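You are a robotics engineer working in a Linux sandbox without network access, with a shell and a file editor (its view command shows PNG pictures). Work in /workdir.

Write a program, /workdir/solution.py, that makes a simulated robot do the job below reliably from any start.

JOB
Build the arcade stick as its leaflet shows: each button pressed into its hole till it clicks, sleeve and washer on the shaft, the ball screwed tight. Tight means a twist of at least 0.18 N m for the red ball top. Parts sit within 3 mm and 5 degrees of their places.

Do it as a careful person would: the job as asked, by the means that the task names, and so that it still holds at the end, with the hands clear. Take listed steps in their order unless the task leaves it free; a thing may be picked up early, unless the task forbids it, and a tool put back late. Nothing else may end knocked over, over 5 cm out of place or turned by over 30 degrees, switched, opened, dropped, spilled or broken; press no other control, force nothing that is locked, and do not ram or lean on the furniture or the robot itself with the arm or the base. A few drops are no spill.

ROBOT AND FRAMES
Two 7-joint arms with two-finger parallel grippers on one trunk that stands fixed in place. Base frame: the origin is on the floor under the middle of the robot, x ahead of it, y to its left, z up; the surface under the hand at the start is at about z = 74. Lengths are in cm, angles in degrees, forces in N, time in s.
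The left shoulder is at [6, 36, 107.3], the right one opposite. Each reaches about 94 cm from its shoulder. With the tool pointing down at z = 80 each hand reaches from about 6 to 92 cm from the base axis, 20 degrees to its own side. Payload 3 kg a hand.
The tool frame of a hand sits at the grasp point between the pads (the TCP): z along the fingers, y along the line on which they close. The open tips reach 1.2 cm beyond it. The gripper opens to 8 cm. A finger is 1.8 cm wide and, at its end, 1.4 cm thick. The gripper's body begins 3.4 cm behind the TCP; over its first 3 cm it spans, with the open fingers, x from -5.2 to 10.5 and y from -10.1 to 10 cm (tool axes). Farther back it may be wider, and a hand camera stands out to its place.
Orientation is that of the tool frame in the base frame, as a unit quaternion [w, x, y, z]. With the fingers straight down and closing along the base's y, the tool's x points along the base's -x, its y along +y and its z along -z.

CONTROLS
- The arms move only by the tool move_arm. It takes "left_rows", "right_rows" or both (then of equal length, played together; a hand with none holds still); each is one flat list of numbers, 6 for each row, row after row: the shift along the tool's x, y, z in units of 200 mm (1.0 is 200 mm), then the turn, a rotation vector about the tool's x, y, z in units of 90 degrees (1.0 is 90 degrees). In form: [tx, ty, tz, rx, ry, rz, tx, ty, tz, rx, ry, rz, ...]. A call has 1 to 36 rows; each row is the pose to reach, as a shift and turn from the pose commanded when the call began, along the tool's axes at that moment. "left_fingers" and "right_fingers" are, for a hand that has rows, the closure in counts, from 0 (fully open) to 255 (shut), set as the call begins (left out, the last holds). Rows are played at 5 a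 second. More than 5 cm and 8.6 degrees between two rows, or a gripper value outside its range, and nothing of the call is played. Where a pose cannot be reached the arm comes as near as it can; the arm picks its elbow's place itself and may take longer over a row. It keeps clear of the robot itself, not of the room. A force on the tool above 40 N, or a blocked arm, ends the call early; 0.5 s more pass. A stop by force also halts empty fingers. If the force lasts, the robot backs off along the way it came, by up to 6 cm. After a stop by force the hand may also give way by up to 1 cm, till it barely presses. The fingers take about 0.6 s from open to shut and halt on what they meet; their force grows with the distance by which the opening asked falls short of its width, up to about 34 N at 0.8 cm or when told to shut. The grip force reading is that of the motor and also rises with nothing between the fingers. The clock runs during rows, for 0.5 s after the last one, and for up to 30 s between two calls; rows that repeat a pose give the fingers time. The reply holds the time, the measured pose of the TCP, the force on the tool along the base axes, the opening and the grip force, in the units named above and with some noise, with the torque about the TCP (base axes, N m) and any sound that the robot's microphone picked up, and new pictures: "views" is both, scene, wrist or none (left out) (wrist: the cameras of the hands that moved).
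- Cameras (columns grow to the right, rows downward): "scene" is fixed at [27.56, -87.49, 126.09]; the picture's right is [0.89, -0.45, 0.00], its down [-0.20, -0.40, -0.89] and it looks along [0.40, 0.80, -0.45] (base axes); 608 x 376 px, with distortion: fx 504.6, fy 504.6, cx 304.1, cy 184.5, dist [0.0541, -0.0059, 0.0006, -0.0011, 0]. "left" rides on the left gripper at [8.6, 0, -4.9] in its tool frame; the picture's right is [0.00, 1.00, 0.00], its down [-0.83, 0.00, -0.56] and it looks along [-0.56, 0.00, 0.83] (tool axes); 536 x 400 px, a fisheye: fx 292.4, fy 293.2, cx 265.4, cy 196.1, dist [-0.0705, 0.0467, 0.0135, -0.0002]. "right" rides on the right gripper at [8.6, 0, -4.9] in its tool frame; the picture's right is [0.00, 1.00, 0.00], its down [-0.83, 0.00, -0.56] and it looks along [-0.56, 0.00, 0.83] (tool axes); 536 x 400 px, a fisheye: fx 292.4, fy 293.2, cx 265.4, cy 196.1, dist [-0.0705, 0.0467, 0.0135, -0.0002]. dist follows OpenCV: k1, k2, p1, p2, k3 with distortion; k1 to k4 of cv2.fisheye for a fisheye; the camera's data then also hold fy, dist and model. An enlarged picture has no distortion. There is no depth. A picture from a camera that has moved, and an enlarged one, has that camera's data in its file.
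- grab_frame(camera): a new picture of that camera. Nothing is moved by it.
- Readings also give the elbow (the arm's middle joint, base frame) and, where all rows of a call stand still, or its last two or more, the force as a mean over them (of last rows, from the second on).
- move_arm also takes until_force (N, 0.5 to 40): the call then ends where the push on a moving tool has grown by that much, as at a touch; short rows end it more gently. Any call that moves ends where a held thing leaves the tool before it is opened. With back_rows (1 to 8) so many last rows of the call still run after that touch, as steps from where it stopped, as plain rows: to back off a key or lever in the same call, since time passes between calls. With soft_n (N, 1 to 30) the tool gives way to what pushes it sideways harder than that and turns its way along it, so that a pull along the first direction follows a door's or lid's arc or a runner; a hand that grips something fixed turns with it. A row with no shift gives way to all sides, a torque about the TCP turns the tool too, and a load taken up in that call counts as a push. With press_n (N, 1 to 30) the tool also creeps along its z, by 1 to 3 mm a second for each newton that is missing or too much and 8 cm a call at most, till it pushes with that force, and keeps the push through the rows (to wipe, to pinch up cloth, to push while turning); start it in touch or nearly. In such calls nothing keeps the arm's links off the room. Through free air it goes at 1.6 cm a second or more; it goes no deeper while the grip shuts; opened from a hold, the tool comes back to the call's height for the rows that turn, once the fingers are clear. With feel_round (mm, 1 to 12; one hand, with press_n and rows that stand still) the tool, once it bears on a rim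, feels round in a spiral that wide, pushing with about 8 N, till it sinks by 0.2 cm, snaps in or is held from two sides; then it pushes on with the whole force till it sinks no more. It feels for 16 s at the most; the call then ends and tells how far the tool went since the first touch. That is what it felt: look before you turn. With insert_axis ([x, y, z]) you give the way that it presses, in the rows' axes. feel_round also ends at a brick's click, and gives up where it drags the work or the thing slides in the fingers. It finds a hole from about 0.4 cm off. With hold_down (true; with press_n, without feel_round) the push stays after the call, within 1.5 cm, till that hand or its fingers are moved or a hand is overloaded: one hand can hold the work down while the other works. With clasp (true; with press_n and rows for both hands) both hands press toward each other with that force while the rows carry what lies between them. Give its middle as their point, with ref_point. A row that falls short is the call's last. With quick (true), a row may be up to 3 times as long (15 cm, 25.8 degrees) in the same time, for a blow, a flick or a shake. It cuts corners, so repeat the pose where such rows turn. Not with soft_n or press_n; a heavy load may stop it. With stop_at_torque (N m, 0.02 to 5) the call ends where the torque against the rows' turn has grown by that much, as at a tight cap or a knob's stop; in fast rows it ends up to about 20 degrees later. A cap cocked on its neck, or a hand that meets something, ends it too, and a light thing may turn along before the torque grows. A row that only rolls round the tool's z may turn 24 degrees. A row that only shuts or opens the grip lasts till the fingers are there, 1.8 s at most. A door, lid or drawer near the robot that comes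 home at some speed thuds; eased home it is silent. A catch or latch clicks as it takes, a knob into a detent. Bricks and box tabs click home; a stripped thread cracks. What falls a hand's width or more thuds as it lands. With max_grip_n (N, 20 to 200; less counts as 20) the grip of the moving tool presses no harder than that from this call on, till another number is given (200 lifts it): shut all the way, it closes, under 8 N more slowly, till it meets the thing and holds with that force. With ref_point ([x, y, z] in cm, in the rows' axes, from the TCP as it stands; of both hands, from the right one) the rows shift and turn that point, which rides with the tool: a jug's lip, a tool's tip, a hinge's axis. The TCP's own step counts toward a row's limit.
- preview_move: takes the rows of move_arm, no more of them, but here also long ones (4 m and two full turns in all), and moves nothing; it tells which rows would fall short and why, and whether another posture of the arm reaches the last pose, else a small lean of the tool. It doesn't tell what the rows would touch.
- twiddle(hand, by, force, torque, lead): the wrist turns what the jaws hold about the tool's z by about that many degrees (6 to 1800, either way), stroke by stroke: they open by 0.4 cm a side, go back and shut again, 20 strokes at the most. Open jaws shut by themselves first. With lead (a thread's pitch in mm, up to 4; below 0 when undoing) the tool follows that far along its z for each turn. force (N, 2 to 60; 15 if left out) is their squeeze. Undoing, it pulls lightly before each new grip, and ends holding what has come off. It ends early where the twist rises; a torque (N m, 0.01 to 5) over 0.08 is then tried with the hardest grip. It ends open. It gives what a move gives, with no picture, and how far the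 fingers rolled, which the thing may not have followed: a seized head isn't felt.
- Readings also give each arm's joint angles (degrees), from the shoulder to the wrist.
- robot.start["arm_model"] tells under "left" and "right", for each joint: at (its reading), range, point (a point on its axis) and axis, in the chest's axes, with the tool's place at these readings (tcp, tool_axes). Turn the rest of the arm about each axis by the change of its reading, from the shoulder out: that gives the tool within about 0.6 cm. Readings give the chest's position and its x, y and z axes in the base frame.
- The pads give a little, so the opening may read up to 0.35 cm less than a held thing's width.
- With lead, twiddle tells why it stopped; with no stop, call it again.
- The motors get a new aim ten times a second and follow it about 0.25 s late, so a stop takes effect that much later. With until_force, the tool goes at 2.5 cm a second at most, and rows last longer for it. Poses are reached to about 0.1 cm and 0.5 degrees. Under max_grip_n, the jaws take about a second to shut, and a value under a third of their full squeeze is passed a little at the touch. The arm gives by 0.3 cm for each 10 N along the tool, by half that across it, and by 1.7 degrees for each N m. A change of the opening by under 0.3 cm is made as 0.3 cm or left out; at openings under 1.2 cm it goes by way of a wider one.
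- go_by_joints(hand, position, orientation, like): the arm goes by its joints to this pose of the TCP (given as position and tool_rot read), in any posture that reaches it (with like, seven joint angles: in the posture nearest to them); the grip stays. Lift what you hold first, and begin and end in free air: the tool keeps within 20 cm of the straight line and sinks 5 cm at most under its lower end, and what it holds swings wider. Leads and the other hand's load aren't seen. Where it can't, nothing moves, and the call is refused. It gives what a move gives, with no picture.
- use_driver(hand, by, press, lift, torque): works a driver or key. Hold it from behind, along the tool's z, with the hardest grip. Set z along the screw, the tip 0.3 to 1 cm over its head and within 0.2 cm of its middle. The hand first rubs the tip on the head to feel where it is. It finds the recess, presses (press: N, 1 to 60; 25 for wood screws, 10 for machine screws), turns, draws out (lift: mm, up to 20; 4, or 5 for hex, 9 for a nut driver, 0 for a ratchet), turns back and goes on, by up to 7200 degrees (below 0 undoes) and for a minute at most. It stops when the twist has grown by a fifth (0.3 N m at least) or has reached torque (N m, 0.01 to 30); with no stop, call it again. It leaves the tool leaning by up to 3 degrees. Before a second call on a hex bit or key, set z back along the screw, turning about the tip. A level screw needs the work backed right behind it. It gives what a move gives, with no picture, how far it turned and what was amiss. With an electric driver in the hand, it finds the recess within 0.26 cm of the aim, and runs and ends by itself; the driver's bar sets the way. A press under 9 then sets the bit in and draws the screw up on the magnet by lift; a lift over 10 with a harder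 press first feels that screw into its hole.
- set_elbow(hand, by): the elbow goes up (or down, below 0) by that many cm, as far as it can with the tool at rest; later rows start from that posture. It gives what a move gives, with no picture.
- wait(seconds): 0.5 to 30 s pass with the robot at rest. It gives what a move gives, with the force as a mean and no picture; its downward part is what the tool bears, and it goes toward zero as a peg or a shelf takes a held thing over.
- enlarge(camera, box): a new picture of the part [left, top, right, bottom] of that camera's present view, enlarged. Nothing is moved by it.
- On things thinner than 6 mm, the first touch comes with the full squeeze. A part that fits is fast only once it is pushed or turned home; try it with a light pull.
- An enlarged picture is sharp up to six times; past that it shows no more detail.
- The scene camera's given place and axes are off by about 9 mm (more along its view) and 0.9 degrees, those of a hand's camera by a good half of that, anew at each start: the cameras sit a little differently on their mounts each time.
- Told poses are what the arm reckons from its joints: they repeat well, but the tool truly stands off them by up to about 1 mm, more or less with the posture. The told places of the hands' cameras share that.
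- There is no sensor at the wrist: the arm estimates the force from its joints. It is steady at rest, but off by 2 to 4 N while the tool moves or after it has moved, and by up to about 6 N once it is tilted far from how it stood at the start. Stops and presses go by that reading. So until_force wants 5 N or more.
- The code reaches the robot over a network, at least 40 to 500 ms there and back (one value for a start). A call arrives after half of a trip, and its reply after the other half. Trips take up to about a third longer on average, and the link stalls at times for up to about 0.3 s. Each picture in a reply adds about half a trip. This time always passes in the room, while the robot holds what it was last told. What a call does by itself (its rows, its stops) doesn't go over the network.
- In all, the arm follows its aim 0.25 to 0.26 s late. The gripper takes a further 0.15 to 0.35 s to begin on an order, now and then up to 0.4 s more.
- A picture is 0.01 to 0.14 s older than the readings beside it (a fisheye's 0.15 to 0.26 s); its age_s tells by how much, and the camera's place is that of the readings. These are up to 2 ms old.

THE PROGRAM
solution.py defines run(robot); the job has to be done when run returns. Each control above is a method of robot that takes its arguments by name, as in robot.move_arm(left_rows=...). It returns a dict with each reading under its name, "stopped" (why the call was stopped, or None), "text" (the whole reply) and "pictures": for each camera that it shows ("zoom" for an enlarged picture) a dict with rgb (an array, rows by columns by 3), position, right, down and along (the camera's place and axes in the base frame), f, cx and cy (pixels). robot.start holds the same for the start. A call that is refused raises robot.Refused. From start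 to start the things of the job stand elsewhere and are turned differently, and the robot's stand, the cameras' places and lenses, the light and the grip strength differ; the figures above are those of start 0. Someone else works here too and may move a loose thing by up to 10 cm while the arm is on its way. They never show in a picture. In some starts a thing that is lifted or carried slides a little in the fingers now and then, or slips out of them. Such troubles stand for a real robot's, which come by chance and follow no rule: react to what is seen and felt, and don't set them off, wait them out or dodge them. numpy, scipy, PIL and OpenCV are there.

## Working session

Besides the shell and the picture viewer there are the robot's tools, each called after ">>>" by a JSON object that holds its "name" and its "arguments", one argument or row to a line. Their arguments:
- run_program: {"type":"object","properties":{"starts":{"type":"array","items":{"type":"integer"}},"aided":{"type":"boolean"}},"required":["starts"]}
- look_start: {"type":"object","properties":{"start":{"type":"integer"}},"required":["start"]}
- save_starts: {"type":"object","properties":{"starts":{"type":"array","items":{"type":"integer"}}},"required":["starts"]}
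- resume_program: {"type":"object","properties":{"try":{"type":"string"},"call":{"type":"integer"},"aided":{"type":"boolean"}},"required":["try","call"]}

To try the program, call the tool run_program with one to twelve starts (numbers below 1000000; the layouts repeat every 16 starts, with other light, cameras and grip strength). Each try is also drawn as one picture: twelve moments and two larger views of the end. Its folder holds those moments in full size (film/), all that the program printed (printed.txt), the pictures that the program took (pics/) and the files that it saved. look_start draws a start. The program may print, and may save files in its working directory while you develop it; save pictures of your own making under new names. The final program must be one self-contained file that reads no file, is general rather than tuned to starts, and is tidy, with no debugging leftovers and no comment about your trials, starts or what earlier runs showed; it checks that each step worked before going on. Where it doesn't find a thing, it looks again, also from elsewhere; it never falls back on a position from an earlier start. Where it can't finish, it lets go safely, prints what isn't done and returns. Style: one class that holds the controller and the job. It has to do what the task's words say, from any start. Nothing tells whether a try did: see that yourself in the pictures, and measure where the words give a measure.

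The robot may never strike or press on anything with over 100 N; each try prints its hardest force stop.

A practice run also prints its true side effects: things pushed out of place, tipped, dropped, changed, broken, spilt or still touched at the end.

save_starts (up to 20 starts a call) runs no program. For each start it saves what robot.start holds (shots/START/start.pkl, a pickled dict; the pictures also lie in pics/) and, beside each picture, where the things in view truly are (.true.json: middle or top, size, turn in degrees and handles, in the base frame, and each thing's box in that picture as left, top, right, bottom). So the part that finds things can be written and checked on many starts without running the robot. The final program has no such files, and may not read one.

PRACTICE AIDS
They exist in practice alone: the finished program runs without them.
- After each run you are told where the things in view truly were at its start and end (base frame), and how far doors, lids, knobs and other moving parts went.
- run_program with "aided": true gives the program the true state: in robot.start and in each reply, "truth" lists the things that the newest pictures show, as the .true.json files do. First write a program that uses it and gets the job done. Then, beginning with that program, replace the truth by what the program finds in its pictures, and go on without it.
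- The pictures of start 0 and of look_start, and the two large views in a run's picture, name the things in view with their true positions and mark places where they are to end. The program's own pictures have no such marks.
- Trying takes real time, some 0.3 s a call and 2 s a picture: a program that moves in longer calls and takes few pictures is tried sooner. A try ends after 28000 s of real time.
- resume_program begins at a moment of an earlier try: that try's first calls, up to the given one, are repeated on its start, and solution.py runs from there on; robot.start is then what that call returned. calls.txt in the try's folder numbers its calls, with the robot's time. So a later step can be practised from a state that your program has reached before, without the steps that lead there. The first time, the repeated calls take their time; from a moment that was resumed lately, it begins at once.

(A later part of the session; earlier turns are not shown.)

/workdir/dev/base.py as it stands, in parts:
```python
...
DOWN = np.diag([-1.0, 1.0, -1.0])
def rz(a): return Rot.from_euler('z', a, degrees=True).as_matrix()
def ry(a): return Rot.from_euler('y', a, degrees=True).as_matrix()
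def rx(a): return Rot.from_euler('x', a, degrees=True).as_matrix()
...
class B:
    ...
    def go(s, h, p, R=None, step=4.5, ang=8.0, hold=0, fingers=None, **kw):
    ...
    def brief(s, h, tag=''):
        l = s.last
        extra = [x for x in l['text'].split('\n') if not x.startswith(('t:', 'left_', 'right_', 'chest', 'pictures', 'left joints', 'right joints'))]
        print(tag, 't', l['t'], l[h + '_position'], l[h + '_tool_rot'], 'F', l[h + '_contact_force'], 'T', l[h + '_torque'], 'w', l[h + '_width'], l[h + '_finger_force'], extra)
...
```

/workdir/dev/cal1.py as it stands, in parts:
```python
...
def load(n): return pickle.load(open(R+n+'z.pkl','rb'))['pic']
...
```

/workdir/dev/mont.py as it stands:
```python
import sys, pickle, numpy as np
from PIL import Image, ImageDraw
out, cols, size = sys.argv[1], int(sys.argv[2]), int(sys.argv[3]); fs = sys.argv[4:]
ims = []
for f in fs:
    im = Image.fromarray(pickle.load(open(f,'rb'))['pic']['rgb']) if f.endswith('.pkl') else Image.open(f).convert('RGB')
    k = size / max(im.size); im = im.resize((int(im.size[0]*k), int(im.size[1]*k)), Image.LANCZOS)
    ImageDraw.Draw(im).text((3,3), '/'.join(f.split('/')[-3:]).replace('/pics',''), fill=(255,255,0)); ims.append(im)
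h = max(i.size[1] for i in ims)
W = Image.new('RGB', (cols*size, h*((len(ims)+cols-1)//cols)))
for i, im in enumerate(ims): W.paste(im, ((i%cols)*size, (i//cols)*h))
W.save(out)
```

```bash
cd /workdir && cat dev/cal1.py dev/cal2.py dev/e4.py; cat shots/0/pics/*scene*.true.json | head -120
```

```text
import sys; sys.path.insert(0,'dev')
from geo import *
from scipy.optimize import least_squares
from scipy.ndimage import map_coordinates
R='runs/005_start1/'
def load(n): return pickle.load(open(R+n+'z.pkl','rb'))['pic']
def cam(pic, c):
    M=np.stack([pic['right'],pic['down'],pic['along']],1); u,s,vt=np.linalg.svd(M); M=u@vt
    return pic['position']+M@c[:3], M@Rot.from_rotvec(c[3:]).as_matrix()
def back(pic,c,uv,z):
    p,M=cam(pic,c); d=np.c_[(uv[:,0]-pic['cx'])/pic['f'],(uv[:,1]-pic['cy'])/pic['f'],np.ones(len(uv))]@M.T
    return p+d*((z-p[2])/d[:,2])[:,None]
C=np.array([62,-4.])
H0=np.array([[6.8,-4],[6.8,-8.5],[.5,-1.2],[1.8,-5.4],[1.4,-9.8],[-4.3,-.6],[-3,-4.8],[-3.4,-9.2]])
obs=[]
for n in ['r%d'%i for i in range(7)]+['l%d'%i for i in range(5)]:
    pic=load(n); g=pic['rgb'].astype(np.float32).mean(2)
    m=(g<0.45*np.percentile(g,60)).astype(np.uint8)
    cs,_=cv2.findContours(m,cv2.RETR_EXTERNAL,cv2.CHAIN_APPROX_NONE)
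    k=0
    for c in cs:
        if len(c)<60: continue
        e=cv2.fitEllipse(c); 
        if abs(cv2.contourArea(c)/(np.pi*e[1][0]*e[1][1]/4+1e-9)-1)>0.03: continue
        P=back(pic,np.zeros(6),np.array([e[0]]),80.2)[0,:2]-C
        d=np.linalg.norm(H0-P,axis=1); i=d.argmin()
        if d[i]>1.8: continue
        t=np.linspace(0,2*np.pi,60,endpoint=False); a=np.radians(e[2]); Q=np.array([[np.cos(a),-np.sin(a)],[np.sin(a),np.cos(a)]])
        pts=np.c_[e[1][0]/2*np.cos(t),e[1][1]/2*np.sin(t)]@Q.T+e[0]; nn=np.c_[np.cos(t)/e[1][0],np.sin(t)/e[1][1]]@Q.T; nn/=np.linalg.norm(nn,axis=1)[:,None]
        s=np.arange(-4,4.01,0.25); X=pts[:,None]+nn[:,None]*s[None,:,None]
        v=map_coordinates(g,[X[...,1],X[...,0]],order=1); dv=np.maximum(np.diff(v,axis=1),0)**2
        off=(dv*(s[1:]-0.125)).sum(1)/dv.sum(1)
        obs.append((n,pic,i,pts+nn*off[:,None])); k+=1
    print(n,k,pic['f'],pic['cx'],pic['cy'])
names=sorted(set(o[0] for o in obs))
def res(x,lat=False):
    cr,cl,H,z,rad,dl=x[:6],x[6:12],x[12:28].reshape(8,2),x[28],x[29:31],x[31:34]
    off=x[34:].reshape(-1,6)
    out=[]
    for n,pic,i,uv in obs:
        l=n[0]=='l'
        P=back(pic,(cl if l else cr)+off[names.index(n)],uv,z+l*dl[2])[:,:2]-C-l*dl[:2]
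        out.append((np.linalg.norm(P-H[i],axis=1)-rad[int(i>1)])/0.02)
    out.append((off/[.03,.03,.03,.001,.001,.001]).ravel())
    return np.concatenate(out)
x0=np.r_[np.zeros(12),H0.ravel(),80.2,1.2,1.5,0,0,0,np.zeros(6*len(names))]
s=least_squares(res,x0); x=s.x
np.set_printoptions(precision=3,suppress=True)
print('rms',np.sqrt(np.mean(s.fun**2))*0.02); print(x[:3],np.degrees(x[3:6]),x[6:9],np.degrees(x[9:12])); print(x[12:28].reshape(8,2)); print(x[28:34]); print(x[34:].reshape(-1,6)*[1,1,1,57.3,57.3,57.3])
np.save('dev/cal1.npy',x)
H1=np.array([[6.8,-4],[6.8,-8.5],[.4,-1.2],[1.8,-5.4],[1.4,-9.8],[-4.4,-.6],[-3,-4.8],[-3.4,-9.2]])
def res2(y):
    x=np.r_[y[:12],(H1+y[12:14]).ravel(),y[14:]]; return res(x)
s=least_squares(res2,np.r_[x[:12],0,0,x[28:]]); y=s.x
print('rms',np.sqrt(np.mean(s.fun**2))*0.02); print(y[:3],np.degrees(y[3:6]),y[6:9],np.degrees(y[9:12])); print(y[12:20]); print(y[20:].reshape(-1,6)*[1,1,1,57.3,57.3,57.3])
np.save('dev/cal1.npy',y)
def fixed(n,f='z'):
    pic=pickle.load(open(R+n+f+'.pkl','rb'))['pic']; p,M=cam(pic,y[:6] if n[0] in 'rs' and n[:2]!='sl' or n in('ba','bb','bc','bd','w0') else y[6:12]); pic=dict(pic); pic.update(position=p,right=M[:,0],down=M[:,1],along=M[:,2]); return pic
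X,Y,Z=np.eye(3)
ims=[]
ims.append(grid(ortho(fixed('s2'),np.r_[C,y[14]],Y,X,(6,10),(-3,1),150),(6,10),(-3,1),150,.5))
ims.append(grid(ortho(fixed('s0'),np.r_[C+[-1,8],80],Y,-Z,(-2,2),(-4.5,-0.5),150),(-2,2),(-4.5,-0.5),150,.5))
ims.append(grid(ortho(fixed('s1'),np.r_[C+[-1,8],80],X,-Z,(-2,2),(-4.5,-0.5),150),(-2,2),(-4.5,-0.5),150,.5))
cv2.imwrite('pics/m0.png',np.hstack(ims)[...,::-1])
ims=[grid(ortho(fixed('w0','f'),np.r_[C,z],Y,X,(-36,36),(-14,26),20),(-36,36),(-14,26),20,2) for z in (80,75.2)]
cv2.imwrite('pics/m1.png',np.vstack(ims)[...,::-1])
import sys; sys.path.insert(0,'dev')
from geo import *
y=np.load('dev/cal1.npy'); R='runs/005_start1/'
def cam(pic, c):
    M=np.stack([pic['right'],pic['down'],pic['along']],1); u,s,vt=np.linalg.svd(M); M=u@vt
    return pic['position']+M@c[:3], M@Rot.from_rotvec(c[3:]).as_matrix()
def fixed(n,f='z'):
    pic=pickle.load(open(R+n+f+'.pkl','rb'))['pic']; p,M=cam(pic,y[:6] if n[0] in 'rs' and n[:2]!='sl' or n in('ba','bb','bc','bd','w0') else y[6:12]); pic=dict(pic); pic.update(position=p,right=M[:,0],down=M[:,1],along=M[:,2]); return pic
X,Y,Z=np.eye(3)
if __name__=='__main__':
    ims=[]
    for n,o,a,b in (('bd',[76.7,-27.9,75.6],X,Y),('ba',[66.7,-24.9,75.2+1.3],Y,-Z),('wha',[47.8,19.4,74+1.3-.15],Y,-Z),('sla',[69,23.7,75.2+1.3-.15],Y,-Z)):
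        p=fixed(n)
        if n=='bd': b=np.cross(p['along'],a)
        im=ortho(p,np.array(o),a,b,(-2.2,2.2),(-2.2,2.2),200); im=(255*(im/255.)**0.6).astype(np.uint8)
        ims.append(grid(im,(-2.2,2.2),(-2.2,2.2),200,.2))
    cv2.imwrite('pics/m0.png',np.vstack([np.hstack(ims[:2]),np.hstack(ims[2:])])[...,::-1])
def run(robot):
    b = B(robot)
    T = {t['name']: np.array(t['centre']) for t in robot.start['truth']}
    c = T['arcade stick case'].copy(); c[2] = 80.2
    Z = np.array([0, 0, 1.0])
    h = 'right'
    b.go('left', [45, 45, 105], DOWN)
    for name, hole in (('red', [.4, -1.2, 0]), ('yellow', [1.8, -5.4, 0])):
        P = T[name + ' arcade button'] - 1.3 * Z
        b.go(h, P + 12 * Z, DOWN, fingers=90); b.go(h, P + 2.75 * Z, hold=2); b.brief(h, 'at')
        b.grip(h, 0, views='wrist'); b.brief(h, 'grip'); b.show(name)
        b.go(h, P + 12 * Z, hold=1, views='wrist'); b.brief(h, 'lift'); b.show(name)
        b.snap(h, name + 'held', [168, 200, 368, 400])
        H = c + hole + ([0.15, 0, 0] if name == 'yellow' else 0)
        b.go(h, H + 5 * Z); b.go(h, H + 3.1 * Z, hold=2, views='wrist'); b.brief(h, 'hover'); b.show(name)
        b.snap(h, name + 'hover', [168, 200, 368, 400])
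        for z in (2.6, 2.3, 2.0, 1.7):
            b.go(h, H + z * Z, hold=2); b.brief(h, 'in %g' % z)
        b.grip(h, 4.2, views='wrist'); b.brief(h, 'open'); b.show(name)
        b.go(h, H + 5 * Z, views='wrist'); b.show(name)
        b.grip(h, 0.6); b.brief(h, 'shut')
        for z in (3.0, 2.7, 2.4, 2.2, 2.0, 1.8, 1.6, 1.4, 1.2, 1.0):
            b.go(h, H + z * Z, hold=2); b.brief(h, 'press %g' % z); 
            if b.last['stopped'] or b.last[h + '_contact_force'][2] > 28: break
        b.go(h, H + 7 * Z, views='wrist'); b.show(name)
    b.go(h, [45, -45, 105], DOWN)
    h = 'left'
    S = c + [-1.2, 8.2, 0]
    P = T['shaft sleeve'] - 1.35 * Z
    b.go(h, P + 12 * Z, DOWN, fingers=150); b.go(h, P + 2.7 * Z, hold=2); b.brief(h, 'at')
    b.grip(h, 0, views='wrist'); b.brief(h, 'grip'); b.show('shaft')
    b.go(h, P + 14 * Z, hold=1); b.go(h, S + 9 * Z); b.go(h, S + 6.7 * Z, hold=2, views='wrist'); b.show('shaft')
    b.snap(h, 'sleevehover', [168, 200, 368, 400])
    for z in (6, 5.5, 5, 4.5, 4):
        b.go(h, S + z * Z, hold=2); b.brief(h, 'in %g' % z)
    b.grip(h, 3, views='wrist'); b.brief(h, 'open'); b.show('shaft')
    b.go(h, S + 8 * Z, views='wrist'); b.show('shaft')
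    P = T['red dust washer']
    b.go(h, P + 12 * Z, DOWN, fingers=70); b.go(h, P + 0.5 * Z, hold=2); b.brief(h, 'at')
    b.grip(h, 0, views='wrist'); b.brief(h, 'grip'); b.show('red dust')
    b.go(h, P + 12 * Z, hold=1); b.go(h, S + 7 * Z); b.go(h, S + 4.7 * Z, hold=2, views='wrist'); b.show('red dust')
    b.snap(h, 'washerhover', [168, 200, 368, 400])
    for z in (3.5, 3.2, 2.9, 2.5, 1.6):
        b.go(h, S + z * Z, hold=2); b.brief(h, 'in %g' % z)
    b.grip(h, 5, views='wrist'); b.brief(h, 'open'); b.show('red dust')
    b.go(h, S + 8 * Z, views='wrist'); b.show('red dust')
    P = T['red ball top'] - 1.7 * Z
    b.go(h, P + 14 * Z, DOWN, fingers=70); b.go(h, P + 1.9 * Z, hold=2); b.brief(h, 'at')
    b.grip(h, 0, views='wrist'); b.brief(h, 'grip'); b.show('red ball')
    b.go(h, P + 14 * Z, hold=1); b.go(h, S + 8 * Z); b.go(h, S + 6 * Z, hold=2, views='wrist'); b.show('red ball')
    b.snap(h, 'ballhover', [168, 200, 368, 400])
    for z in (5.6, 5.4, 5.2, 5.0, 4.8):
        b.go(h, S + z * Z, hold=2); b.brief(h, 'in %g' % z)
        if b.last[h + '_contact_force'][2] > 5: break
    for i in range(4):
        b.last = robot.twiddle(hand=h, by=1080, force=20, torque=0.25, lead=1.0); b.brief(h, 'twiddle')
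        b.last.update(truth=robot.grab_frame(camera=h)['truth']); b.show('red ball')
    b.cmd[h] = b.meas(h)
    b.go(h, S + 12 * Z, fingers=0, views='both'); b.show('red ball')
{"time_s": 0.0, "things": [{"name": "shaft sleeve", "centre": [62.5, 23.0, 76.6], "size": [1.3, 1.3, 2.7], "yaw": -110.0, "tilt": 0, "foot_top_z": [75.2, 77.9], "box": [238, 152, 244, 164]}, {"name": "red dust washer", "centre": [71.5, 19.0, 76.5], "size": [3.8, 3.8, 0.2], "yaw": -90.0, "tilt": 0, "foot_top_z": [76.4, 76.6], "box": [274, 155, 290, 161]}, {"name": "red arcade button", "centre": [86.8, -39.3, 75.3], "size": [3.3, 3.3, 2.6], "yaw": 64.0, "tilt": 0, "foot_top_z": [74.0, 76.6], "box": [498, 259, 521, 280]}, {"name": "yellow arcade button", "centre": [77.7, -46.7, 75.3], "size": [3.3, 3.3, 2.6], "yaw": 61.0, "tilt": 0, "foot_top_z": [74.0, 76.6], "box": [489, 301, 515, 325]}, {"name": "green arcade button", "centre": [71.0, -38.3, 76.5], "size": [3.3, 3.3, 2.6], "yaw": -115.0, "tilt": 0, "foot_top_z": [75.2, 77.8], "box": [417, 275, 439, 299]}, {"name": "blue arcade button", "centre": [65.3, -43.7, 75.3], "size": [3.3, 3.3, 2.6], "yaw": -11.0, "tilt": 0, "foot_top_z": [74.0, 76.6], "box": [407, 313, 432, 339]}, {"name": "orange arcade button", "centre": [79.3, -28.6, 76.5], "size": [3.3, 3.3, 2.6], "yaw": 168.0, "tilt": 0, "foot_top_z": [75.2, 77.8], "box": [421, 233, 441, 253]}, {"name": "purple arcade button", "centre": [57.7, -3.6, 75.3], "size": [3.3, 3.3, 2.6], "yaw": 56.0, "tilt": 0, "foot_top_z": [74.0, 76.6], "box": [255, 206, 273, 223]}, {"name": "white arcade button", "centre": [56.4, 3.8, 75.3], "size": [2.7, 2.7, 2.6], "yaw": -155.0, "tilt": 0, "foot_top_z": [74.0, 76.6], "box": [238, 193, 251, 208]}, {"name": "black arcade button", "centre": [69.9, 29.6, 75.3], "size": [2.7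, 2.7, 2.6], "yaw": -160.0, "tilt": 180, "foot_top_z": [74.0, 76.6], "box": [255, 143, 265, 155]}, {"name": "red ball top", "centre": [62.9, 17.7, 76.9], "size": [3.5, 3.5, 3.3], "yaw": 47.0, "tilt": 0, "foot_top_z": [75.2, 78.5], "box": [243, 158, 258, 172]}, {"name": "arcade stick case", "centre": [72.0, -9.0, 79.5], "size": [30.0, 19.0, 8.7], "yaw": -90.0, "tilt": 0, "foot_top_z": [75.2, 83.9], "box": [267, 154, 426, 258]}, {"name": "arcade stick board", "centre": [72.0, -9.0, 75.4], "size": [66.0, 23.0, 2.9], "yaw": -90.0, "tilt": 0, "foot_top_z": [74.0, 76.9], "box": [233, 150, 505, 334]}]}
```

```bash
cd /workdir && python3 dev/mont.py pics/m0.png 3 608 shots/0/pics/*.png shots/8/pics/*.png shots/3/pics/*.png; ls shots/0/pics; python3 - <<'E'
import json,glob
for s in range(16):
    T={}
    for f in glob.glob(f'shots/{s}/pics/*.true.json'):
        for t in json.load(open(f))['things']: T[t['name']]=t
    c=T['arcade stick case']['centre']
    print(s,c[:2],' '.join('%s(%.0f,%.0f,%s%s)'%(n.replace(' arcade button','').replace('red dust ','').replace('red ball top','ball').replace('shaft ','')[:4],t['centre'][0]-c[0],t['centre'][1]-c[1],'B' if t['foot_top_z'][0]>74.6 else 'T', '' if t['tilt']==0 else ' t%d'%t['tilt']) for n,t in T.items() if 'stick' not in n and 'washer' not in n))
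E
```

```text
000_left.json
000_left.png
000_left.true.json
000_right.json
000_right.png
000_right.true.json
000_scene.json
000_scene.png
000_scene.true.json
0 [72.0, -9.0] slee(-10,32,B) red(15,-30,T) yell(6,-38,T) gree(-1,-29,B) blue(-7,-35,T) oran(7,-20,B) purp(-14,5,T) whit(-16,13,T) blac(-2,39,T t180) ball(-9,27,B)
1 [62.0, -4.0] slee(7,28,B) red(5,-21,B) yell(1,-37,T) gree(-15,-33,T) blue(15,-24,T t83) oran(-13,-23,T) purp(-17,-0,T) whit(-14,23,T) blac(13,35,T) ball(1,36,T)
2 [67.0, -9.0] slee(-10,19,B) red(17,-25,T) yell(1,-23,B) gree(6,-36,T) blue(14,-32,T) oran(-3,-37,T) purp(-18,-30,T t180) whit(-17,33,T t180) blac(3,22,B) ball(10,36,T)
3 [72.0, 6.0] slee(-6,34,T t90) red(-14,-26,T) yell(13,0,T) gree(13,-16,T) blue(-7,-36,T t83) oran(-2,-23,B) purp(-13,-32,T) whit(10,38,T) blac(-4,37,T) ball(-19,22,T t103)
4 [62.0, -4.0] slee(13,13,T) red(-14,-28,T) yell(5,-26,B) gree(-2,-37,T) blue(16,-31,T) oran(9,-36,T t83) purp(-8,-37,T) whit(-17,20,T) blac(-6,23,B) ball(8,28,B)
5 [72.0, -4.0] slee(6,34,T) red(-11,-29,B) yell(-16,-26,T) gree(-3,-36,T) blue(14,-32,T t83) oran(-14,3,T) purp(4,-27,B) whit(14,14,T) blac(-14,22,T) ball(-18,29,T t103)
6 [67.0, 6.0] slee(11,26,B) red(2,-35,T) yell(-8,-38,T) gree(-10,-27,B) blue(13,-21,T) oran(-16,-31,T) purp(-8,-19,B) whit(-16,24,T) blac(14,32,T) ball(-8,28,B)
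7 [62.0, 6.0] slee(3,32,B) red(-11,-30,B) yell(-14,-25,T) gree(-8,-21,B) blue(-7,-36,T) oran(-1,-36,T t83) purp(9,-22,B) whit(6,37,T) blac(14,31,T) ball(4,20,B)Traceback (most recent call last):
  File "<stdin>", line 6, in <module>
KeyError: 'arcade stick case'
```

View /workdir/pics/m0.png

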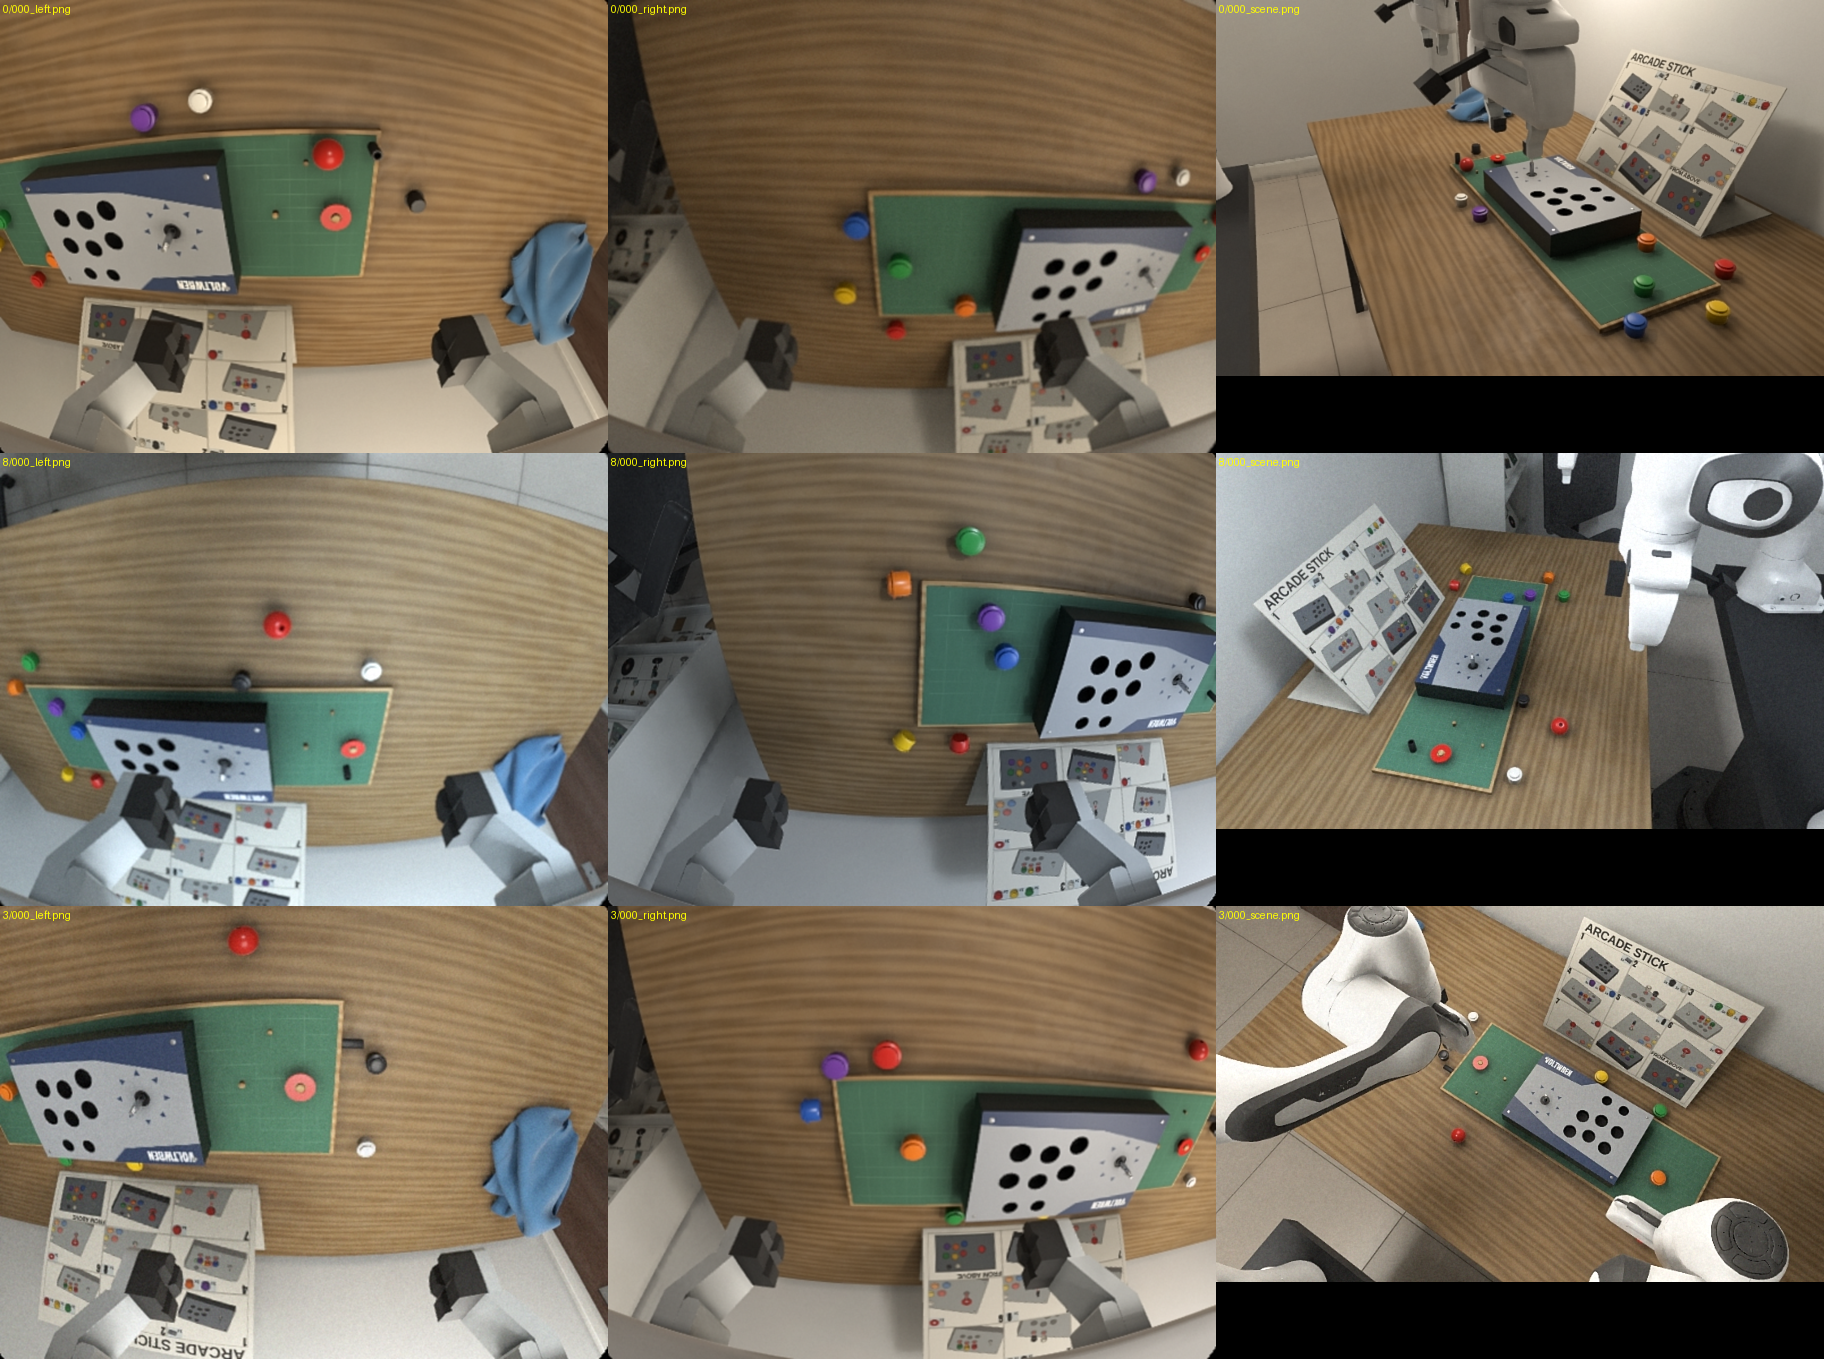

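```bash
cd /workdir && cat > dev/lay.py <<'E'
import json,glob,pickle
L={}
for s in range(56):
    T=L.setdefault(s%16,{})
    for f in glob.glob(f'shots/{s}/pics/*.true.json'):
        for t in json.load(open(f))['things']: T[t['name']]=t
pickle.dump(L,open('dev/layouts.pkl','wb'))
for s,T in L.items():
    c=T['arcade stick case']['centre']
    print(s,c[:2],len(T),' '.join('%s(%.1f,%.1f,%s%s)'%(n.replace(' arcade button','').replace('red dust ','').replace('red ball top','ball').replace('shaft ','')[:4],t['centre'][0]-c[0],t['centre'][1]-c[1],'B' if t['foot_top_z'][0]>74.6 else 'T', '' if t['tilt']==0 else ' t%d y%d'%(t['tilt'],t['yaw'])) for n,t in sorted(T.items()) if 'stick' not in n and 'washer' not in n))
E
python3 dev/lay.py; python3 - <<'E'
import pickle,numpy as np
for s in range(0,56):
    d=pickle.load(open(f'/workdir/shots/{s}/start.pkl','rb'))
    if s<20: print(s,d['left_position'],d['left_tool_rot'],d['right_position'],d['right_tool_rot'],d['chest position'] if 'chest position' in d else [k for k in d])
d=pickle.load(open(f'/workdir/shots/0/start.pkl','rb'))
print(d['arm_model'])
E
```

```text
0 [72.0, -9.0] 13 blac(-2.1,38.6,T t180 y-160) blue(-6.7,-34.7,T) gree(-1.0,-29.3,B) oran(7.3,-19.6,B) purp(-14.3,5.4,T) red(14.8,-30.3,T) ball(-9.1,26.7,B) slee(-9.5,32.0,B) whit(-15.6,12.8,T) yell(5.7,-37.7,T)
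1 [62.0, -4.0] 14 blac(13.2,34.8,T) blue(14.6,-23.9,T t83 y-77) gree(-15.0,-32.9,T) oran(-13.4,-23.3,T) purp(-17.3,-0.3,T) red(4.7,-20.9,B) ball(1.2,36.2,T) slee(7.0,27.7,B) whit(-14.2,23.4,T) yell(1.1,-37.2,T)
2 [67.0, -9.0] 14 blac(3.2,22.3,B) blue(14.1,-31.9,T) gree(6.3,-36.1,T) oran(-3.2,-37.4,T) purp(-18.1,-30.4,T t180 y127) red(16.7,-25.3,T) ball(9.6,35.8,T) slee(-10.2,18.6,B) whit(-16.9,32.6,T t180 y-8) yell(1.2,-22.9,B)
3 [72.0, 6.0] 14 blac(-3.7,37.4,T) blue(-6.9,-36.2,T t83 y-3) gree(13.4,-15.8,T) oran(-1.7,-22.8,B) purp(-13.1,-32.2,T) red(-14.4,-25.9,T) ball(-18.7,21.5,T t103 y-91) slee(-5.8,34.4,T t90 y-180) whit(9.6,37.6,T) yell(13.3,0.5,T)
4 [62.0, -4.0] 14 blac(-6.2,22.9,B) blue(15.6,-31.2,T) gree(-2.3,-36.7,T) oran(8.7,-35.9,T t83 y167) purp(-8.1,-36.9,T) red(-13.5,-28.2,T) ball(7.7,27.9,B) slee(12.9,13.1,T) whit(-16.8,20.1,T) yell(5.3,-25.5,B)
5 [72.0, -4.0] 13 blac(-13.8,22.0,T) blue(14.3,-32.0,T t83 y-81) gree(-2.9,-35.5,T) oran(-13.6,2.8,T) purp(3.6,-27.2,B) red(-11.0,-28.9,B) ball(-17.8,29.0,T t103 y5) slee(6.1,34.3,T) whit(13.6,14.0,T) yell(-16.1,-25.6,T)
6 [67.0, 6.0] 14 blac(14.0,31.9,T) blue(13.1,-21.4,T) gree(-10.2,-27.3,B) oran(-15.5,-30.6,T) purp(-7.7,-18.6,B) red(2.0,-34.7,T) ball(-8.0,28.0,B) slee(10.7,25.9,B) whit(-16.0,23.6,T) yell(-7.8,-37.5,T)
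7 [62.0, 6.0] 14 blac(14.2,30.6,T) blue(-6.6,-35.9,T) gree(-7.6,-21.1,B) oran(-0.6,-36.4,T t83 y145) purp(8.6,-21.9,B) red(-11.1,-30.5,B) ball(4.2,19.7,B) slee(2.6,32.0,B) whit(6.3,37.0,T) yell(-13.9,-24.6,T)
8 [77.0, 6.0] 13 blac(-13.0,11.6,T) blue(-2.2,-21.8,B) gree(-16.7,-27.7,T) oran(-11.2,-35.7,T t83 y172) purp(-7.7,-24.6,B) red(14.8,-26.0,T t83 y91) ball(-21.5,16.8,T t154 y43) slee(5.4,27.6,B) whit(-14.9,29.1,T) yell(14.1,-35.0,T t83 y43)
9 [67.0, -4.0] 13 blac(6.2,37.5,T t180 y39) blue(-9.0,-19.4,B) gree(0.9,-37.2,T) oran(8.5,-19.8,B) purp(7.9,-38.8,T t180 y50) red(-13.7,-28.3,T t83 y97) ball(-6.7,36.1,T) slee(0.8,32.3,B) whit(4.3,19.0,B) yell(-5.4,-34.6,T)
10 [67.0, -9.0] 14 blac(-10.8,30.3,B) blue(-9.2,-34.5,T) gree(13.6,-12.3,T) oran(4.9,-35.4,T) purp(-17.3,-23.9,T) red(10.0,-35.1,T t83 y148) ball(-21.3,18.7,T t80 y-99) slee(4.2,32.9,B) whit(13.0,26.7,T) yell(13.3,5.8,T)
11 [72.0, 6.0] 13 blac(15.5,25.9,T) blue(8.2,-28.2,B) gree(5.8,-21.7,B) oran(7.9,-38.0,T) purp(-5.1,-37.5,T) red(-5.3,-26.4,B) ball(10.1,26.3,B) slee(-12.5,19.4,T) whit(-14.2,27.3,T) yell(16.5,-29.3,T)
12 [67.0, 1.0] 13 blac(-9.8,28.0,B) blue(9.1,-34.7,T t20 y119) gree(3.5,-35.6,T) oran(-13.0,-25.5,T) purp(14.5,-21.4,T t83 y-118) red(-7.8,-32.5,B) ball(-16.4,26.3,T) slee(14.4,33.8,T) whit(2.4,37.3,T) yell(-1.5,-25.5,B)
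13 [72.0, 11.0] 13 blac(-14.8,21.3,T) blue(4.2,-37.8,T) gree(-4.2,-35.3,T) oran(-16.8,2.6,T) purp(-6.7,-20.6,B) red(8.0,-18.6,B) ball(-9.7,27.0,B) slee(14.0,29.4,T t90 y-83) whit(-3.6,36.9,T) yell(-14.3,-34.0,T)
14 [72.0, 1.0] 13 blac(-15.2,26.5,T) blue(-3.9,-37.7,T) gree(9.0,-30.9,B) oran(-7.5,-22.5,B) purp(2.5,-35.5,T) red(-13.6,-28.0,T t83 y-96) ball(9.8,40.3,T t80 y-22) slee(7.9,24.6,B) whit(8.9,19.3,B) yell(-6.0,-31.1,B)
15 [72.0, 6.0] 13 blac(1.4,19.0,B) blue(-6.7,-34.6,T) gree(14.0,-32.8,T) oran(-15.2,7.3,T) purp(-15.3,-23.6,T) red(-8.5,-21.1,B) ball(-13.8,20.5,T) slee(13.0,34.2,T) whit(-11.2,27.9,B) yell(6.6,-25.5,B)
0 [56.76, 14.97, 105.64] [0.0, 0.0, 1.0, 0.0] [50.07, -36.81, 104.56] [-0.001, -0.001, 1.0, 0.0] [-0.02, 0.01, 107.3]
1 [65.33, 24.93, 106.24] [0.0, -0.001, 1.0, 0.0] [47.43, -21.99, 107.5] [0.0, 0.0, 1.0, 0.0] [-0.01, 0.01, 107.31]
2 [57.05, 18.67, 103.82] [0.0, 0.0, 1.0, 0.0] [57.9, -31.73, 105.85] [0.0, 0.0, 1.0, 0.0] [-0.0, 0.0, 107.3]
3 [61.05, 34.23, 109.38] [0.001, 0.0, 1.0, 0.0] [52.16, -17.85, 106.58] [0.0, 0.0, 1.0, 0.0] [-0.0, 0.02, 107.3]
4 [63.21, 16.95, 102.16] [0.001, 0.0, 1.0, 0.0] [52.59, -34.24, 108.32] [-0.001, 0.0, 1.0, 0.0] [0.0, -0.0, 107.31]
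5 [58.66, 18.26, 107.42] [0.0, -0.001, 1.0, 0.0] [52.01, -27.71, 107.56] [0.0, 0.0, 1.0, 0.0] [0.01, -0.0, 107.3]
6 [60.63, 31.46, 103.12] [0.0, 0.0, 1.0, 0.0] [52.99, -13.38, 106.23] [0.0, 0.0, 1.0, 0.0] [0.01, 0.02, 107.3]
7 [46.69, 21.7, 111.68] [0.001, 0.001, 1.0, 0.001] [57.7, -14.5, 111.19] [0.0, 0.0, 1.0, 0.0] [-0.0, 0.0, 107.31]
8 [45.85, 25.87, 107.87] [0.0, 0.0, 1.0, 0.0] [62.13, -28.58, 107.7] [0.0, 0.001, 1.0, 0.0] [0.0, -0.01, 107.31]
9 [59.47, 21.24, 104.14] [-0.001, -0.001, 1.0, 0.0] [55.57, -26.14, 111.52] [-0.001, 0.0, 1.0, 0.0] [0.01, -0.01, 107.31]
10 [61.11, 17.06, 105.03] [0.0, 0.0, 1.0, 0.0] [63.23, -29.13, 105.11] [0.0, 0.0, 1.0, 0.0] [-0.0, -0.01, 107.31]
11 [49.3, 25.94, 108.68] [0.0, -0.001, 1.0, 0.0] [57.22, -19.56, 103.13] [-0.001, 0.0, 1.0, -0.001] [0.0, -0.01, 107.32]
12 [51.3, 25.09, 104.24] [0.0, 0.0, 1.0, 0.0] [51.69, -20.64, 100.97] [0.0, 0.0, 1.0, 0.0] [-0.01, 0.01, 107.3]
13 [51.35, 35.2, 110.75] [0.0, 0.0, 1.0, 0.0] [40.76, -4.97, 109.79] [0.0, 0.0, 1.0, 0.0] [-0.01, -0.0, 107.31]
14 [45.61, 25.11, 107.42] [0.0, 0.0, 1.0, 0.0] [53.91, -26.85, 109.16] [0.0, 0.0, 1.0, 0.0] [0.0, 0.01, 107.3]
15 [49.13, 32.16, 109.66] [0.0, 0.0, 1.0, 0.0] [58.39, -16.41, 103.28] [0.0, 0.0, 1.0, -0.001] [-0.01, -0.0, 107.3]
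16 [68.93, 11.99, 109.29] [0.0, 0.0, 1.0, 0.0] [55.41, -35.56, 108.88] [-0.001, -0.001, 1.0, -0.001] [0.0, -0.0, 107.31]
17 [54.84, 20.94, 111.7] [0.0, -0.001, 1.0, -0.001] [46.51, -23.33, 107.75] [0.0, 0.0, 1.0, 0.0] [-0.02, 0.0, 107.29]
18 [56.85, 11.04, 103.03] [0.0, -0.001, 1.0, 0.0] [56.34, -39.41, 109.39] [0.0, -0.001, 1.0, 0.0] [-0.01, -0.01, 107.29]
19 [51.27, 32.71, 106.05] [-0.001, 0.0, 1.0, -0.001] [64.02, -14.24, 110.99] [0.0, 0.0, 1.0, 0.0] [0.0, 0.01, 107.3]
{'left': {'at': [18.18, 1.18, 4.39, 119.28, -0.12, 59.58, 22.64], 'range': [[-164.0, 164.0], [-99.0, 99.0], [-164.0, 164.0], [6.0, 174.0], [-164.0, 164.0], [-33.0, 179.0], [-209.0, 119.0]], 'point': [[6.0, 36.0, 0.0], [6.0, 36.0, 0.0], [6.62, 35.8, 31.59], [14.24, 32.63, 31.42], [48.66, 18.31, 19.07], [48.66, 18.31, 19.07], [56.77, 14.93, 8.36]], 'axis': [[0.0, 0.0, -1.0], [0.3119, 0.9501, 0.0], [-0.0196, 0.0064, -0.9998], [0.3838, 0.9234, -0.0016], [-0.7957, 0.3315, 0.507], [0.3847, 0.923, 0.0002], [0.0006, -0.0005, 1.0]], 'slides': [False, False, False, False, False, False, False], 'tcp': [56.77, 14.93, -1.64], 'tool_axes': [[-1.0, -0.0002, 0.0006], [-0.0002, 1.0, 0.0005], [-0.0006, 0.0005, -1.0]]}, 'right': {'at': [-1.73, -16.65, 0.62, 140.7, 0.17, 56.01, -1.29], 'range': [[-164.0, 164.0], [-99.0, 99.0], [-164.0, 164.0], [6.0, 174.0], [-164.0, 164.0], [-33.0, 179.0], [-209.0, 119.0]], 'point': [[6.0, -36.0, 0.0], [6.0, -36.0, 0.0], [-3.05, -35.73, 30.28], [4.85, -35.88, 32.64], [41.28, -36.65, 17.97], [41.28, -36.65, 17.97], [50.07, -36.84, 7.26]], 'axis': [[0.0, 0.0, 1.0], [0.0302, 0.9995, 0.0], [-0.2864, 0.0086, 0.9581], [0.0199, 0.9998, -0.0031], [0.8284, -0.0182, -0.5599], [0.0215, 0.9998, -0.0007], [-0.0011, -0.0007, -1.0]], 'slides': [False, False, False, False, False, False, False], 'tcp': [50.06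, -36.85, -2.74], 'tool_axes': [[-1.0, -0.001, 0.0011], [-0.001, 1.0, -0.0007], [-0.0011, -0.0007, -1.0]]}}
```

```bash
cd /workdir && ls runs/006_start1 runs/006_start1/* | head -40; cat > dev/e5.py <<'E'
def run(robot):
    b = B(robot)
    h = 'left'
    b.go('right', [40, -48, 100], DOWN)
    def touch(p, R, z0, z1, tag):
        b.go(h, [p[0], p[1], 90], R); b.go(h, [p[0], p[1], z0], R, hold=2)
        b.go(h, [p[0], p[1], z1], R, step=0.25, until_force=7)
        b.brief(h, tag); print('   joints', b.last['left_joint angles'])
        b.go(h, [p[0], p[1], 90], R)
    b.go(h, [58, 10, 95], DOWN, fingers=120)
    for pitch in (0, 13.5):
        touch([58.7, 10], ry(pitch) @ DOWN, 78.6, 75.6, 'box on case %g' % pitch)
    touch([57.5, 10], rz(90) @ DOWN, 78.6, 75.6, 'palm on case')
    touch([54.5, 10], rz(-170) @ DOWN, 78.6, 75.4, 'camera on case')
    b.go(h, [45, 15, 92], DOWN)
    for pitch, z0 in ((-35, 77.5), (-45, 79.5), (-60, 82.5), (50, 77.3), (60, 78.3), (75, 80.5)):
        touch([45, 15], rz(-90 if pitch < 0 else -110) @ ry(pitch) @ DOWN, z0, z0 - 3.5, 'table pitch %g' % pitch)
    b.go(h, [45, 25, 95], DOWN)
    touch([45, 15], rx(30) @ DOWN, 78, 75, 'roll 30')
    b.go(h, [45, 25, 95], DOWN)
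    touch([45, 15], DOWN, 76.2, 74.5, 'tips')
E
cat dev/base.py dev/e5.py > solution.py
```

```text
runs/006_start1/ballhover.pkl
runs/006_start1/calls.txt
runs/006_start1/film.png
runs/006_start1/printed.txt
runs/006_start1/redheld.pkl
runs/006_start1/redhover.pkl
runs/006_start1/sleevehover.pkl
runs/006_start1/solution.py
runs/006_start1/washerhover.pkl
runs/006_start1/yellowheld.pkl
runs/006_start1/yellowhover.pkl

runs/006_start1:
ballhover.pkl
calls.txt
film
film.png
pics
printed.txt
redheld.pkl
redhover.pkl
sleevehover.pkl
solution.py
washerhover.pkl
yellowheld.pkl
yellowhover.pkl

runs/006_start1/film:
00_0s.png
01_12s.png
02_28s.png
03_40s.png
04_56s.png
05_67s.png
06_85s.png
07_96s.png
08_116s.png
09_129s.png
10_291s.png
11_306s.png
```

>>> {"name": "run_program", "arguments": {
  "starts": [3],
  "aided": true
}}

```text
start 3: the program crashed; ended at 33 s after 18 calls; force stops 0; side effects: none; picture: runs/009_start3/film.png
truly, at the start (base frame, cm): shaft sleeve middle [66.2, 40.4, 74.6], turned -180.0 degrees; red dust washer middle [71.5, 34.0, 76.5], turned -90.0 degrees; red arcade button middle [57.6, -19.9, 75.3], turned -46.0 degrees; yellow arcade button middle [85.3, 6.5, 75.3], turned 102.0 degrees; green arcade button middle [85.4, -9.8, 75.3], turned -23.0 degrees; blue arcade button middle [65.1, -30.2, 75.6], turned -3.0 degrees; orange arcade button middle [70.3, -16.8, 76.5], turned -5.0 degrees; purple arcade button middle [58.9, -26.2, 75.3], turned 158.0 degrees; white arcade button middle [81.6, 43.6, 75.3], turned -140.0 degrees; black arcade button middle [68.3, 43.4, 75.3], turned -143.0 degrees; red ball top middle [53.3, 27.5, 75.7], turned -91.0 degrees; arcade stick case middle [72.0, 6.0, 79.5],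 turned -90.0 degrees; arcade stick board middle [72.0, 6.0, 75.4], turned -90.0 degrees
truly, at the end (base frame, cm): shaft sleeve middle [66.2, 40.4, 74.6], turned -180.0 degrees; red dust washer middle [71.5, 34.0, 76.5], turned -90.0 degrees; red arcade button middle [57.6, -19.9, 75.3], turned -46.0 degrees; yellow arcade button middle [85.3, 6.5, 75.3], turned 102.0 degrees; green arcade button middle [85.4, -9.8, 75.3], turned -23.0 degrees; blue arcade button middle [65.1, -30.2, 75.6], turned -3.0 degrees; orange arcade button middle [70.3, -16.8, 76.5], turned -5.0 degrees; purple arcade button middle [58.9, -26.2, 75.3], turned 158.0 degrees; white arcade button middle [81.6, 43.6, 75.3], turned -140.0 degrees; black arcade button middle [68.3, 43.4, 75.3], turned -143.0 degrees; red ball top middle [53.3, 27.5, 75.7], turned -91.0 degrees; arcade stick case middle [72.0, 6.0, 79.5], turned -90.0 degrees; arcade stick board middle [72.0, 6.0, 75.4], turned -90.0 degrees; arcade stick leaflet middle [99.8, 6.1, 87.3], turned -90.0 degrees
box on case 0 t 11.7 [58.66, 10.0, 75.71] [0.002, 0.0, 1.0, 0.0] F [0.1, 0.9, 2.2] T [-0.01, 0.02, 0.07] w 4.19 0.0 []
   joints [19.2, 37.7, 6.5, 116.8, -9.4, 25.7, 32.8]
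box on case 13.5 t 18.4 [58.73, 9.95, 77.07] [-0.117, 0.001, 0.993, -0.001] F [-0.4, 1.7, 0.0] T [-0.07, 0.04, 0.15] w 4.19 0.1 ["stopped in row 8 (left hand): the force on the tool changed by as much as was asked; the commanded pose now lies on the row's line, as far along as the tool got"]
   joints [15.7, 39.9, 9.7, 107.0, -1.1, 45.9, 24.7]
palm on case t 27.1 [57.49, 9.99, 76.8] [-0.003, 0.708, -0.706, -0.001] F [-1.4, 1.2, 2.1] T [-0.15, 0.02, 0.13] w 4.19 0.1 ["stopped in row 10 (left hand): the force on the tool changed by as much as was asked; the commanded pose now lies on the row's line, as far along as the tool got"]
   joints [41.1, 35.8, -13.1, 119.1, 16.3, 26.7, 106.0]
resync
resync
resync
Traceback (most recent call last):
  File "solution.py", line 74, in run
    touch([54.5, 10], rz(-170) @ DOWN, 78.6, 75.4, 'camera on case')
    ~~~~~^^^^^^^^^^^^^^^^^^^^^^^^^^^^^^^^^^^^^^^^^^^^^^^^^^^^^^^^^^^
  File "solution.py", line 67, in touch
    b.go(h, [p[0], p[1], z1], R, step=0.25, until_force=7)
    ~~~~^^^^^^^^^^^^^^^^^^^^^^^^^^^^^^^^^^^^^^^^^^^^^^^^^^
  File "solution.py", line 38, in go
    s.last = s.r.move_arm(**a, **kw)
             ~~~~~~~~~~~~^^^^^^^^^^^
Refused: row 1 steps farther than a row can; nothing moved
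```

```bash
cd /workdir && python3 - <<'E'
s=open('dev/e5.py').read()
s=s.replace("""    for pitch in (0, 13.5):
        touch([58.7, 10], ry(pitch) @ DOWN, 78.6, 75.6, 'box on case %g' % pitch)
    touch([57.5, 10], rz(90) @ DOWN, 78.6, 75.6, 'palm on case')
""","""    b.go(h, [55, 10, 95], rz(-85) @ DOWN)
""").replace("(50, 77.3), (60, 78.3), (75, 80.5)","(0,76.2),(50, 77.3), (60, 78.3), (75, 80.5)").replace("    touch([45, 15], DOWN, 76.2, 74.5, 'tips')\n","")
open('dev/e5.py','w').write(s)
E
cat dev/base.py dev/e5.py > solution.py
```

```text
(no output)
```

>>> {"name": "run_program", "arguments": {
  "starts": [3],
  "aided": true
}}

```text
start 3: the program ran to its end; ended at 90 s after 43 calls; force stops 0; side effects: none; picture: runs/010_start3/film.png
truly, at the start (base frame, cm): shaft sleeve middle [66.2, 40.4, 74.6], turned -180.0 degrees; red dust washer middle [71.5, 34.0, 76.5], turned -90.0 degrees; red arcade button middle [57.6, -19.9, 75.3], turned -46.0 degrees; yellow arcade button middle [85.3, 6.5, 75.3], turned 102.0 degrees; green arcade button middle [85.4, -9.8, 75.3], turned -23.0 degrees; blue arcade button middle [65.1, -30.2, 75.6], turned -3.0 degrees; orange arcade button middle [70.3, -16.8, 76.5], turned -5.0 degrees; purple arcade button middle [58.9, -26.2, 75.3], turned 158.0 degrees; white arcade button middle [81.6, 43.6, 75.3], turned -140.0 degrees; black arcade button middle [68.3, 43.4, 75.3], turned -143.0 degrees; red ball top middle [53.3, 27.5, 75.7], turned -91.0 degrees; arcade stick case middle [72.0, 6.0, 79.5], turned -90.0 degrees; arcade stick board middle [72.0, 6.0, 75.4], turned -90.0 degrees
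truly, at the end (base frame, cm): shaft sleeve middle [66.2, 40.4, 74.6], turned -180.0 degrees; red dust washer middle [71.5, 34.0, 76.5], turned -90.0 degrees; red arcade button middle [57.6, -19.9, 75.3], turned -46.0 degrees; yellow arcade button middle [85.3, 6.5, 75.3], turned 102.0 degrees; green arcade button middle [85.4, -9.8, 75.3], turned -23.0 degrees; blue arcade button middle [65.1, -30.2, 75.6], turned -3.0 degrees; orange arcade button middle [70.3, -16.8, 76.5], turned -5.0 degrees; purple arcade button middle [58.9, -26.2, 75.3], turned 158.0 degrees; white arcade button middle [81.6, 43.6, 75.3], turned -140.0 degrees; black arcade button middle [68.3, 43.4, 75.3], turned -143.0 degrees; red ball top middle [53.3, 27.5, 75.7], turned -91.0 degrees; arcade stick case middle [72.0, 6.0, 79.5], turned -90.0 degrees; arcade stick board middle [72.0, 6.0, 75.4], turned -90.0 degrees
ong as the tool got"]
   joints [15.1, 25.9, 8.9, 140.1, 91.2, 28.0, -155.0]
table pitch -45 t 38.9 [45.01, 15.02, 77.31] [0.268, 0.654, 0.654, -0.271] F [-0.7, 2.5, -0.6] T [-0.14, 0.23, 0.08] w 4.19 0.0 ["stopped in row 11 (left hand): the force on the tool changed by as much as was asked; the commanded pose now lies on the row's line, as far along as the tool got"]
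   joints [12.4, 24.0, 6.3, 141.6, 92.2, 39.7, -159.2]
table pitch -60 t 46.0 [44.97, 14.99, 80.06] [0.353, 0.612, 0.612, -0.355] F [-0.1, 1.3, -0.2] T [-0.01, 0.2, -0.19] w 4.19 0.1 ["stopped in row 12 (left hand): the force on the tool changed by as much as was asked; the commanded pose now lies on the row's line, as far along as the tool got"]
   joints [7.8, 23.4, 3.4, 142.8, 92.3, 57.2, -164.0]
table pitch 0 t 53.4 [45.09, 14.94, 75.29] [0.001, 0.818, 0.576, -0.001] F [-0.5, 2.0, -0.4] T [-0.12, 0.11, 0.12] w 4.19 0.0 ["stopped in row 6 (left hand): the force on the tool changed by as much as was asked; the commanded pose now lies on the row's line, as far along as the tool got"]
   joints [20.5, 25.4, 5.3, 144.8, -12.6, 10.2, -72.0]
table pitch 50 t 61.6 [44.91, 15.08, 75.52] [-0.242, 0.743, 0.518, 0.347] F [-0.2, -0.6, 0.1] T [0.29, 0.04, -0.01] w 4.19 0.0 ["stopped in row 9 (left hand): the force on the tool changed by as much as was asked; the commanded pose now lies on the row's line, as far along as the tool got"]
   joints [27.5, 34.8, 14.9, 127.6, -63.1, 65.2, -16.1]
table pitch 60 t 68.6 [45.13, 14.99, 76.29] [-0.286, 0.71, 0.497, 0.409] F [-1.4, -1.2, 0.0] T [0.3, 0.11, -0.12] w 4.19 0.1 ["stopped in row 10 (left hand): the force on the tool changed by as much as was asked; the commanded pose now lies on the row's line, as far along as the tool got"]
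   joints [31.1, 38.4, 15.0, 123.3, -63.1, 76.4, -14.5]
table pitch 75 t 76.0 [44.91, 14.99, 77.94] [-0.351, 0.647, 0.456, 0.5] F [-1.1, -0.5, 0.7] T [0.27, 0.08, -0.26] w 4.19 0.0 ["stopped in row 12 (left hand): the force on the tool changed by as much as was asked; the commanded pose now lies on the row's line, as far along as the tool got"]
   joints [36.9, 44.1, 13.9, 117.2, -63.1, 92.7, -12.9]
roll 30 t 86.8 [44.99, 14.97, 76.86] [0.0, 0.001, 0.966, 0.258] F [-1.5, -0.8, -0.3] T [0.23, 0.02, -0.16] w 4.19 0.1 ["stopped in row 7 (left hand): the force on the tool changed by as much as was asked; the commanded pose now lies on the row's line, as far along as the tool got"]
   joints [21.7, 27.6, 12.4, 131.7, -42.6, 48.0, 70.0]
```

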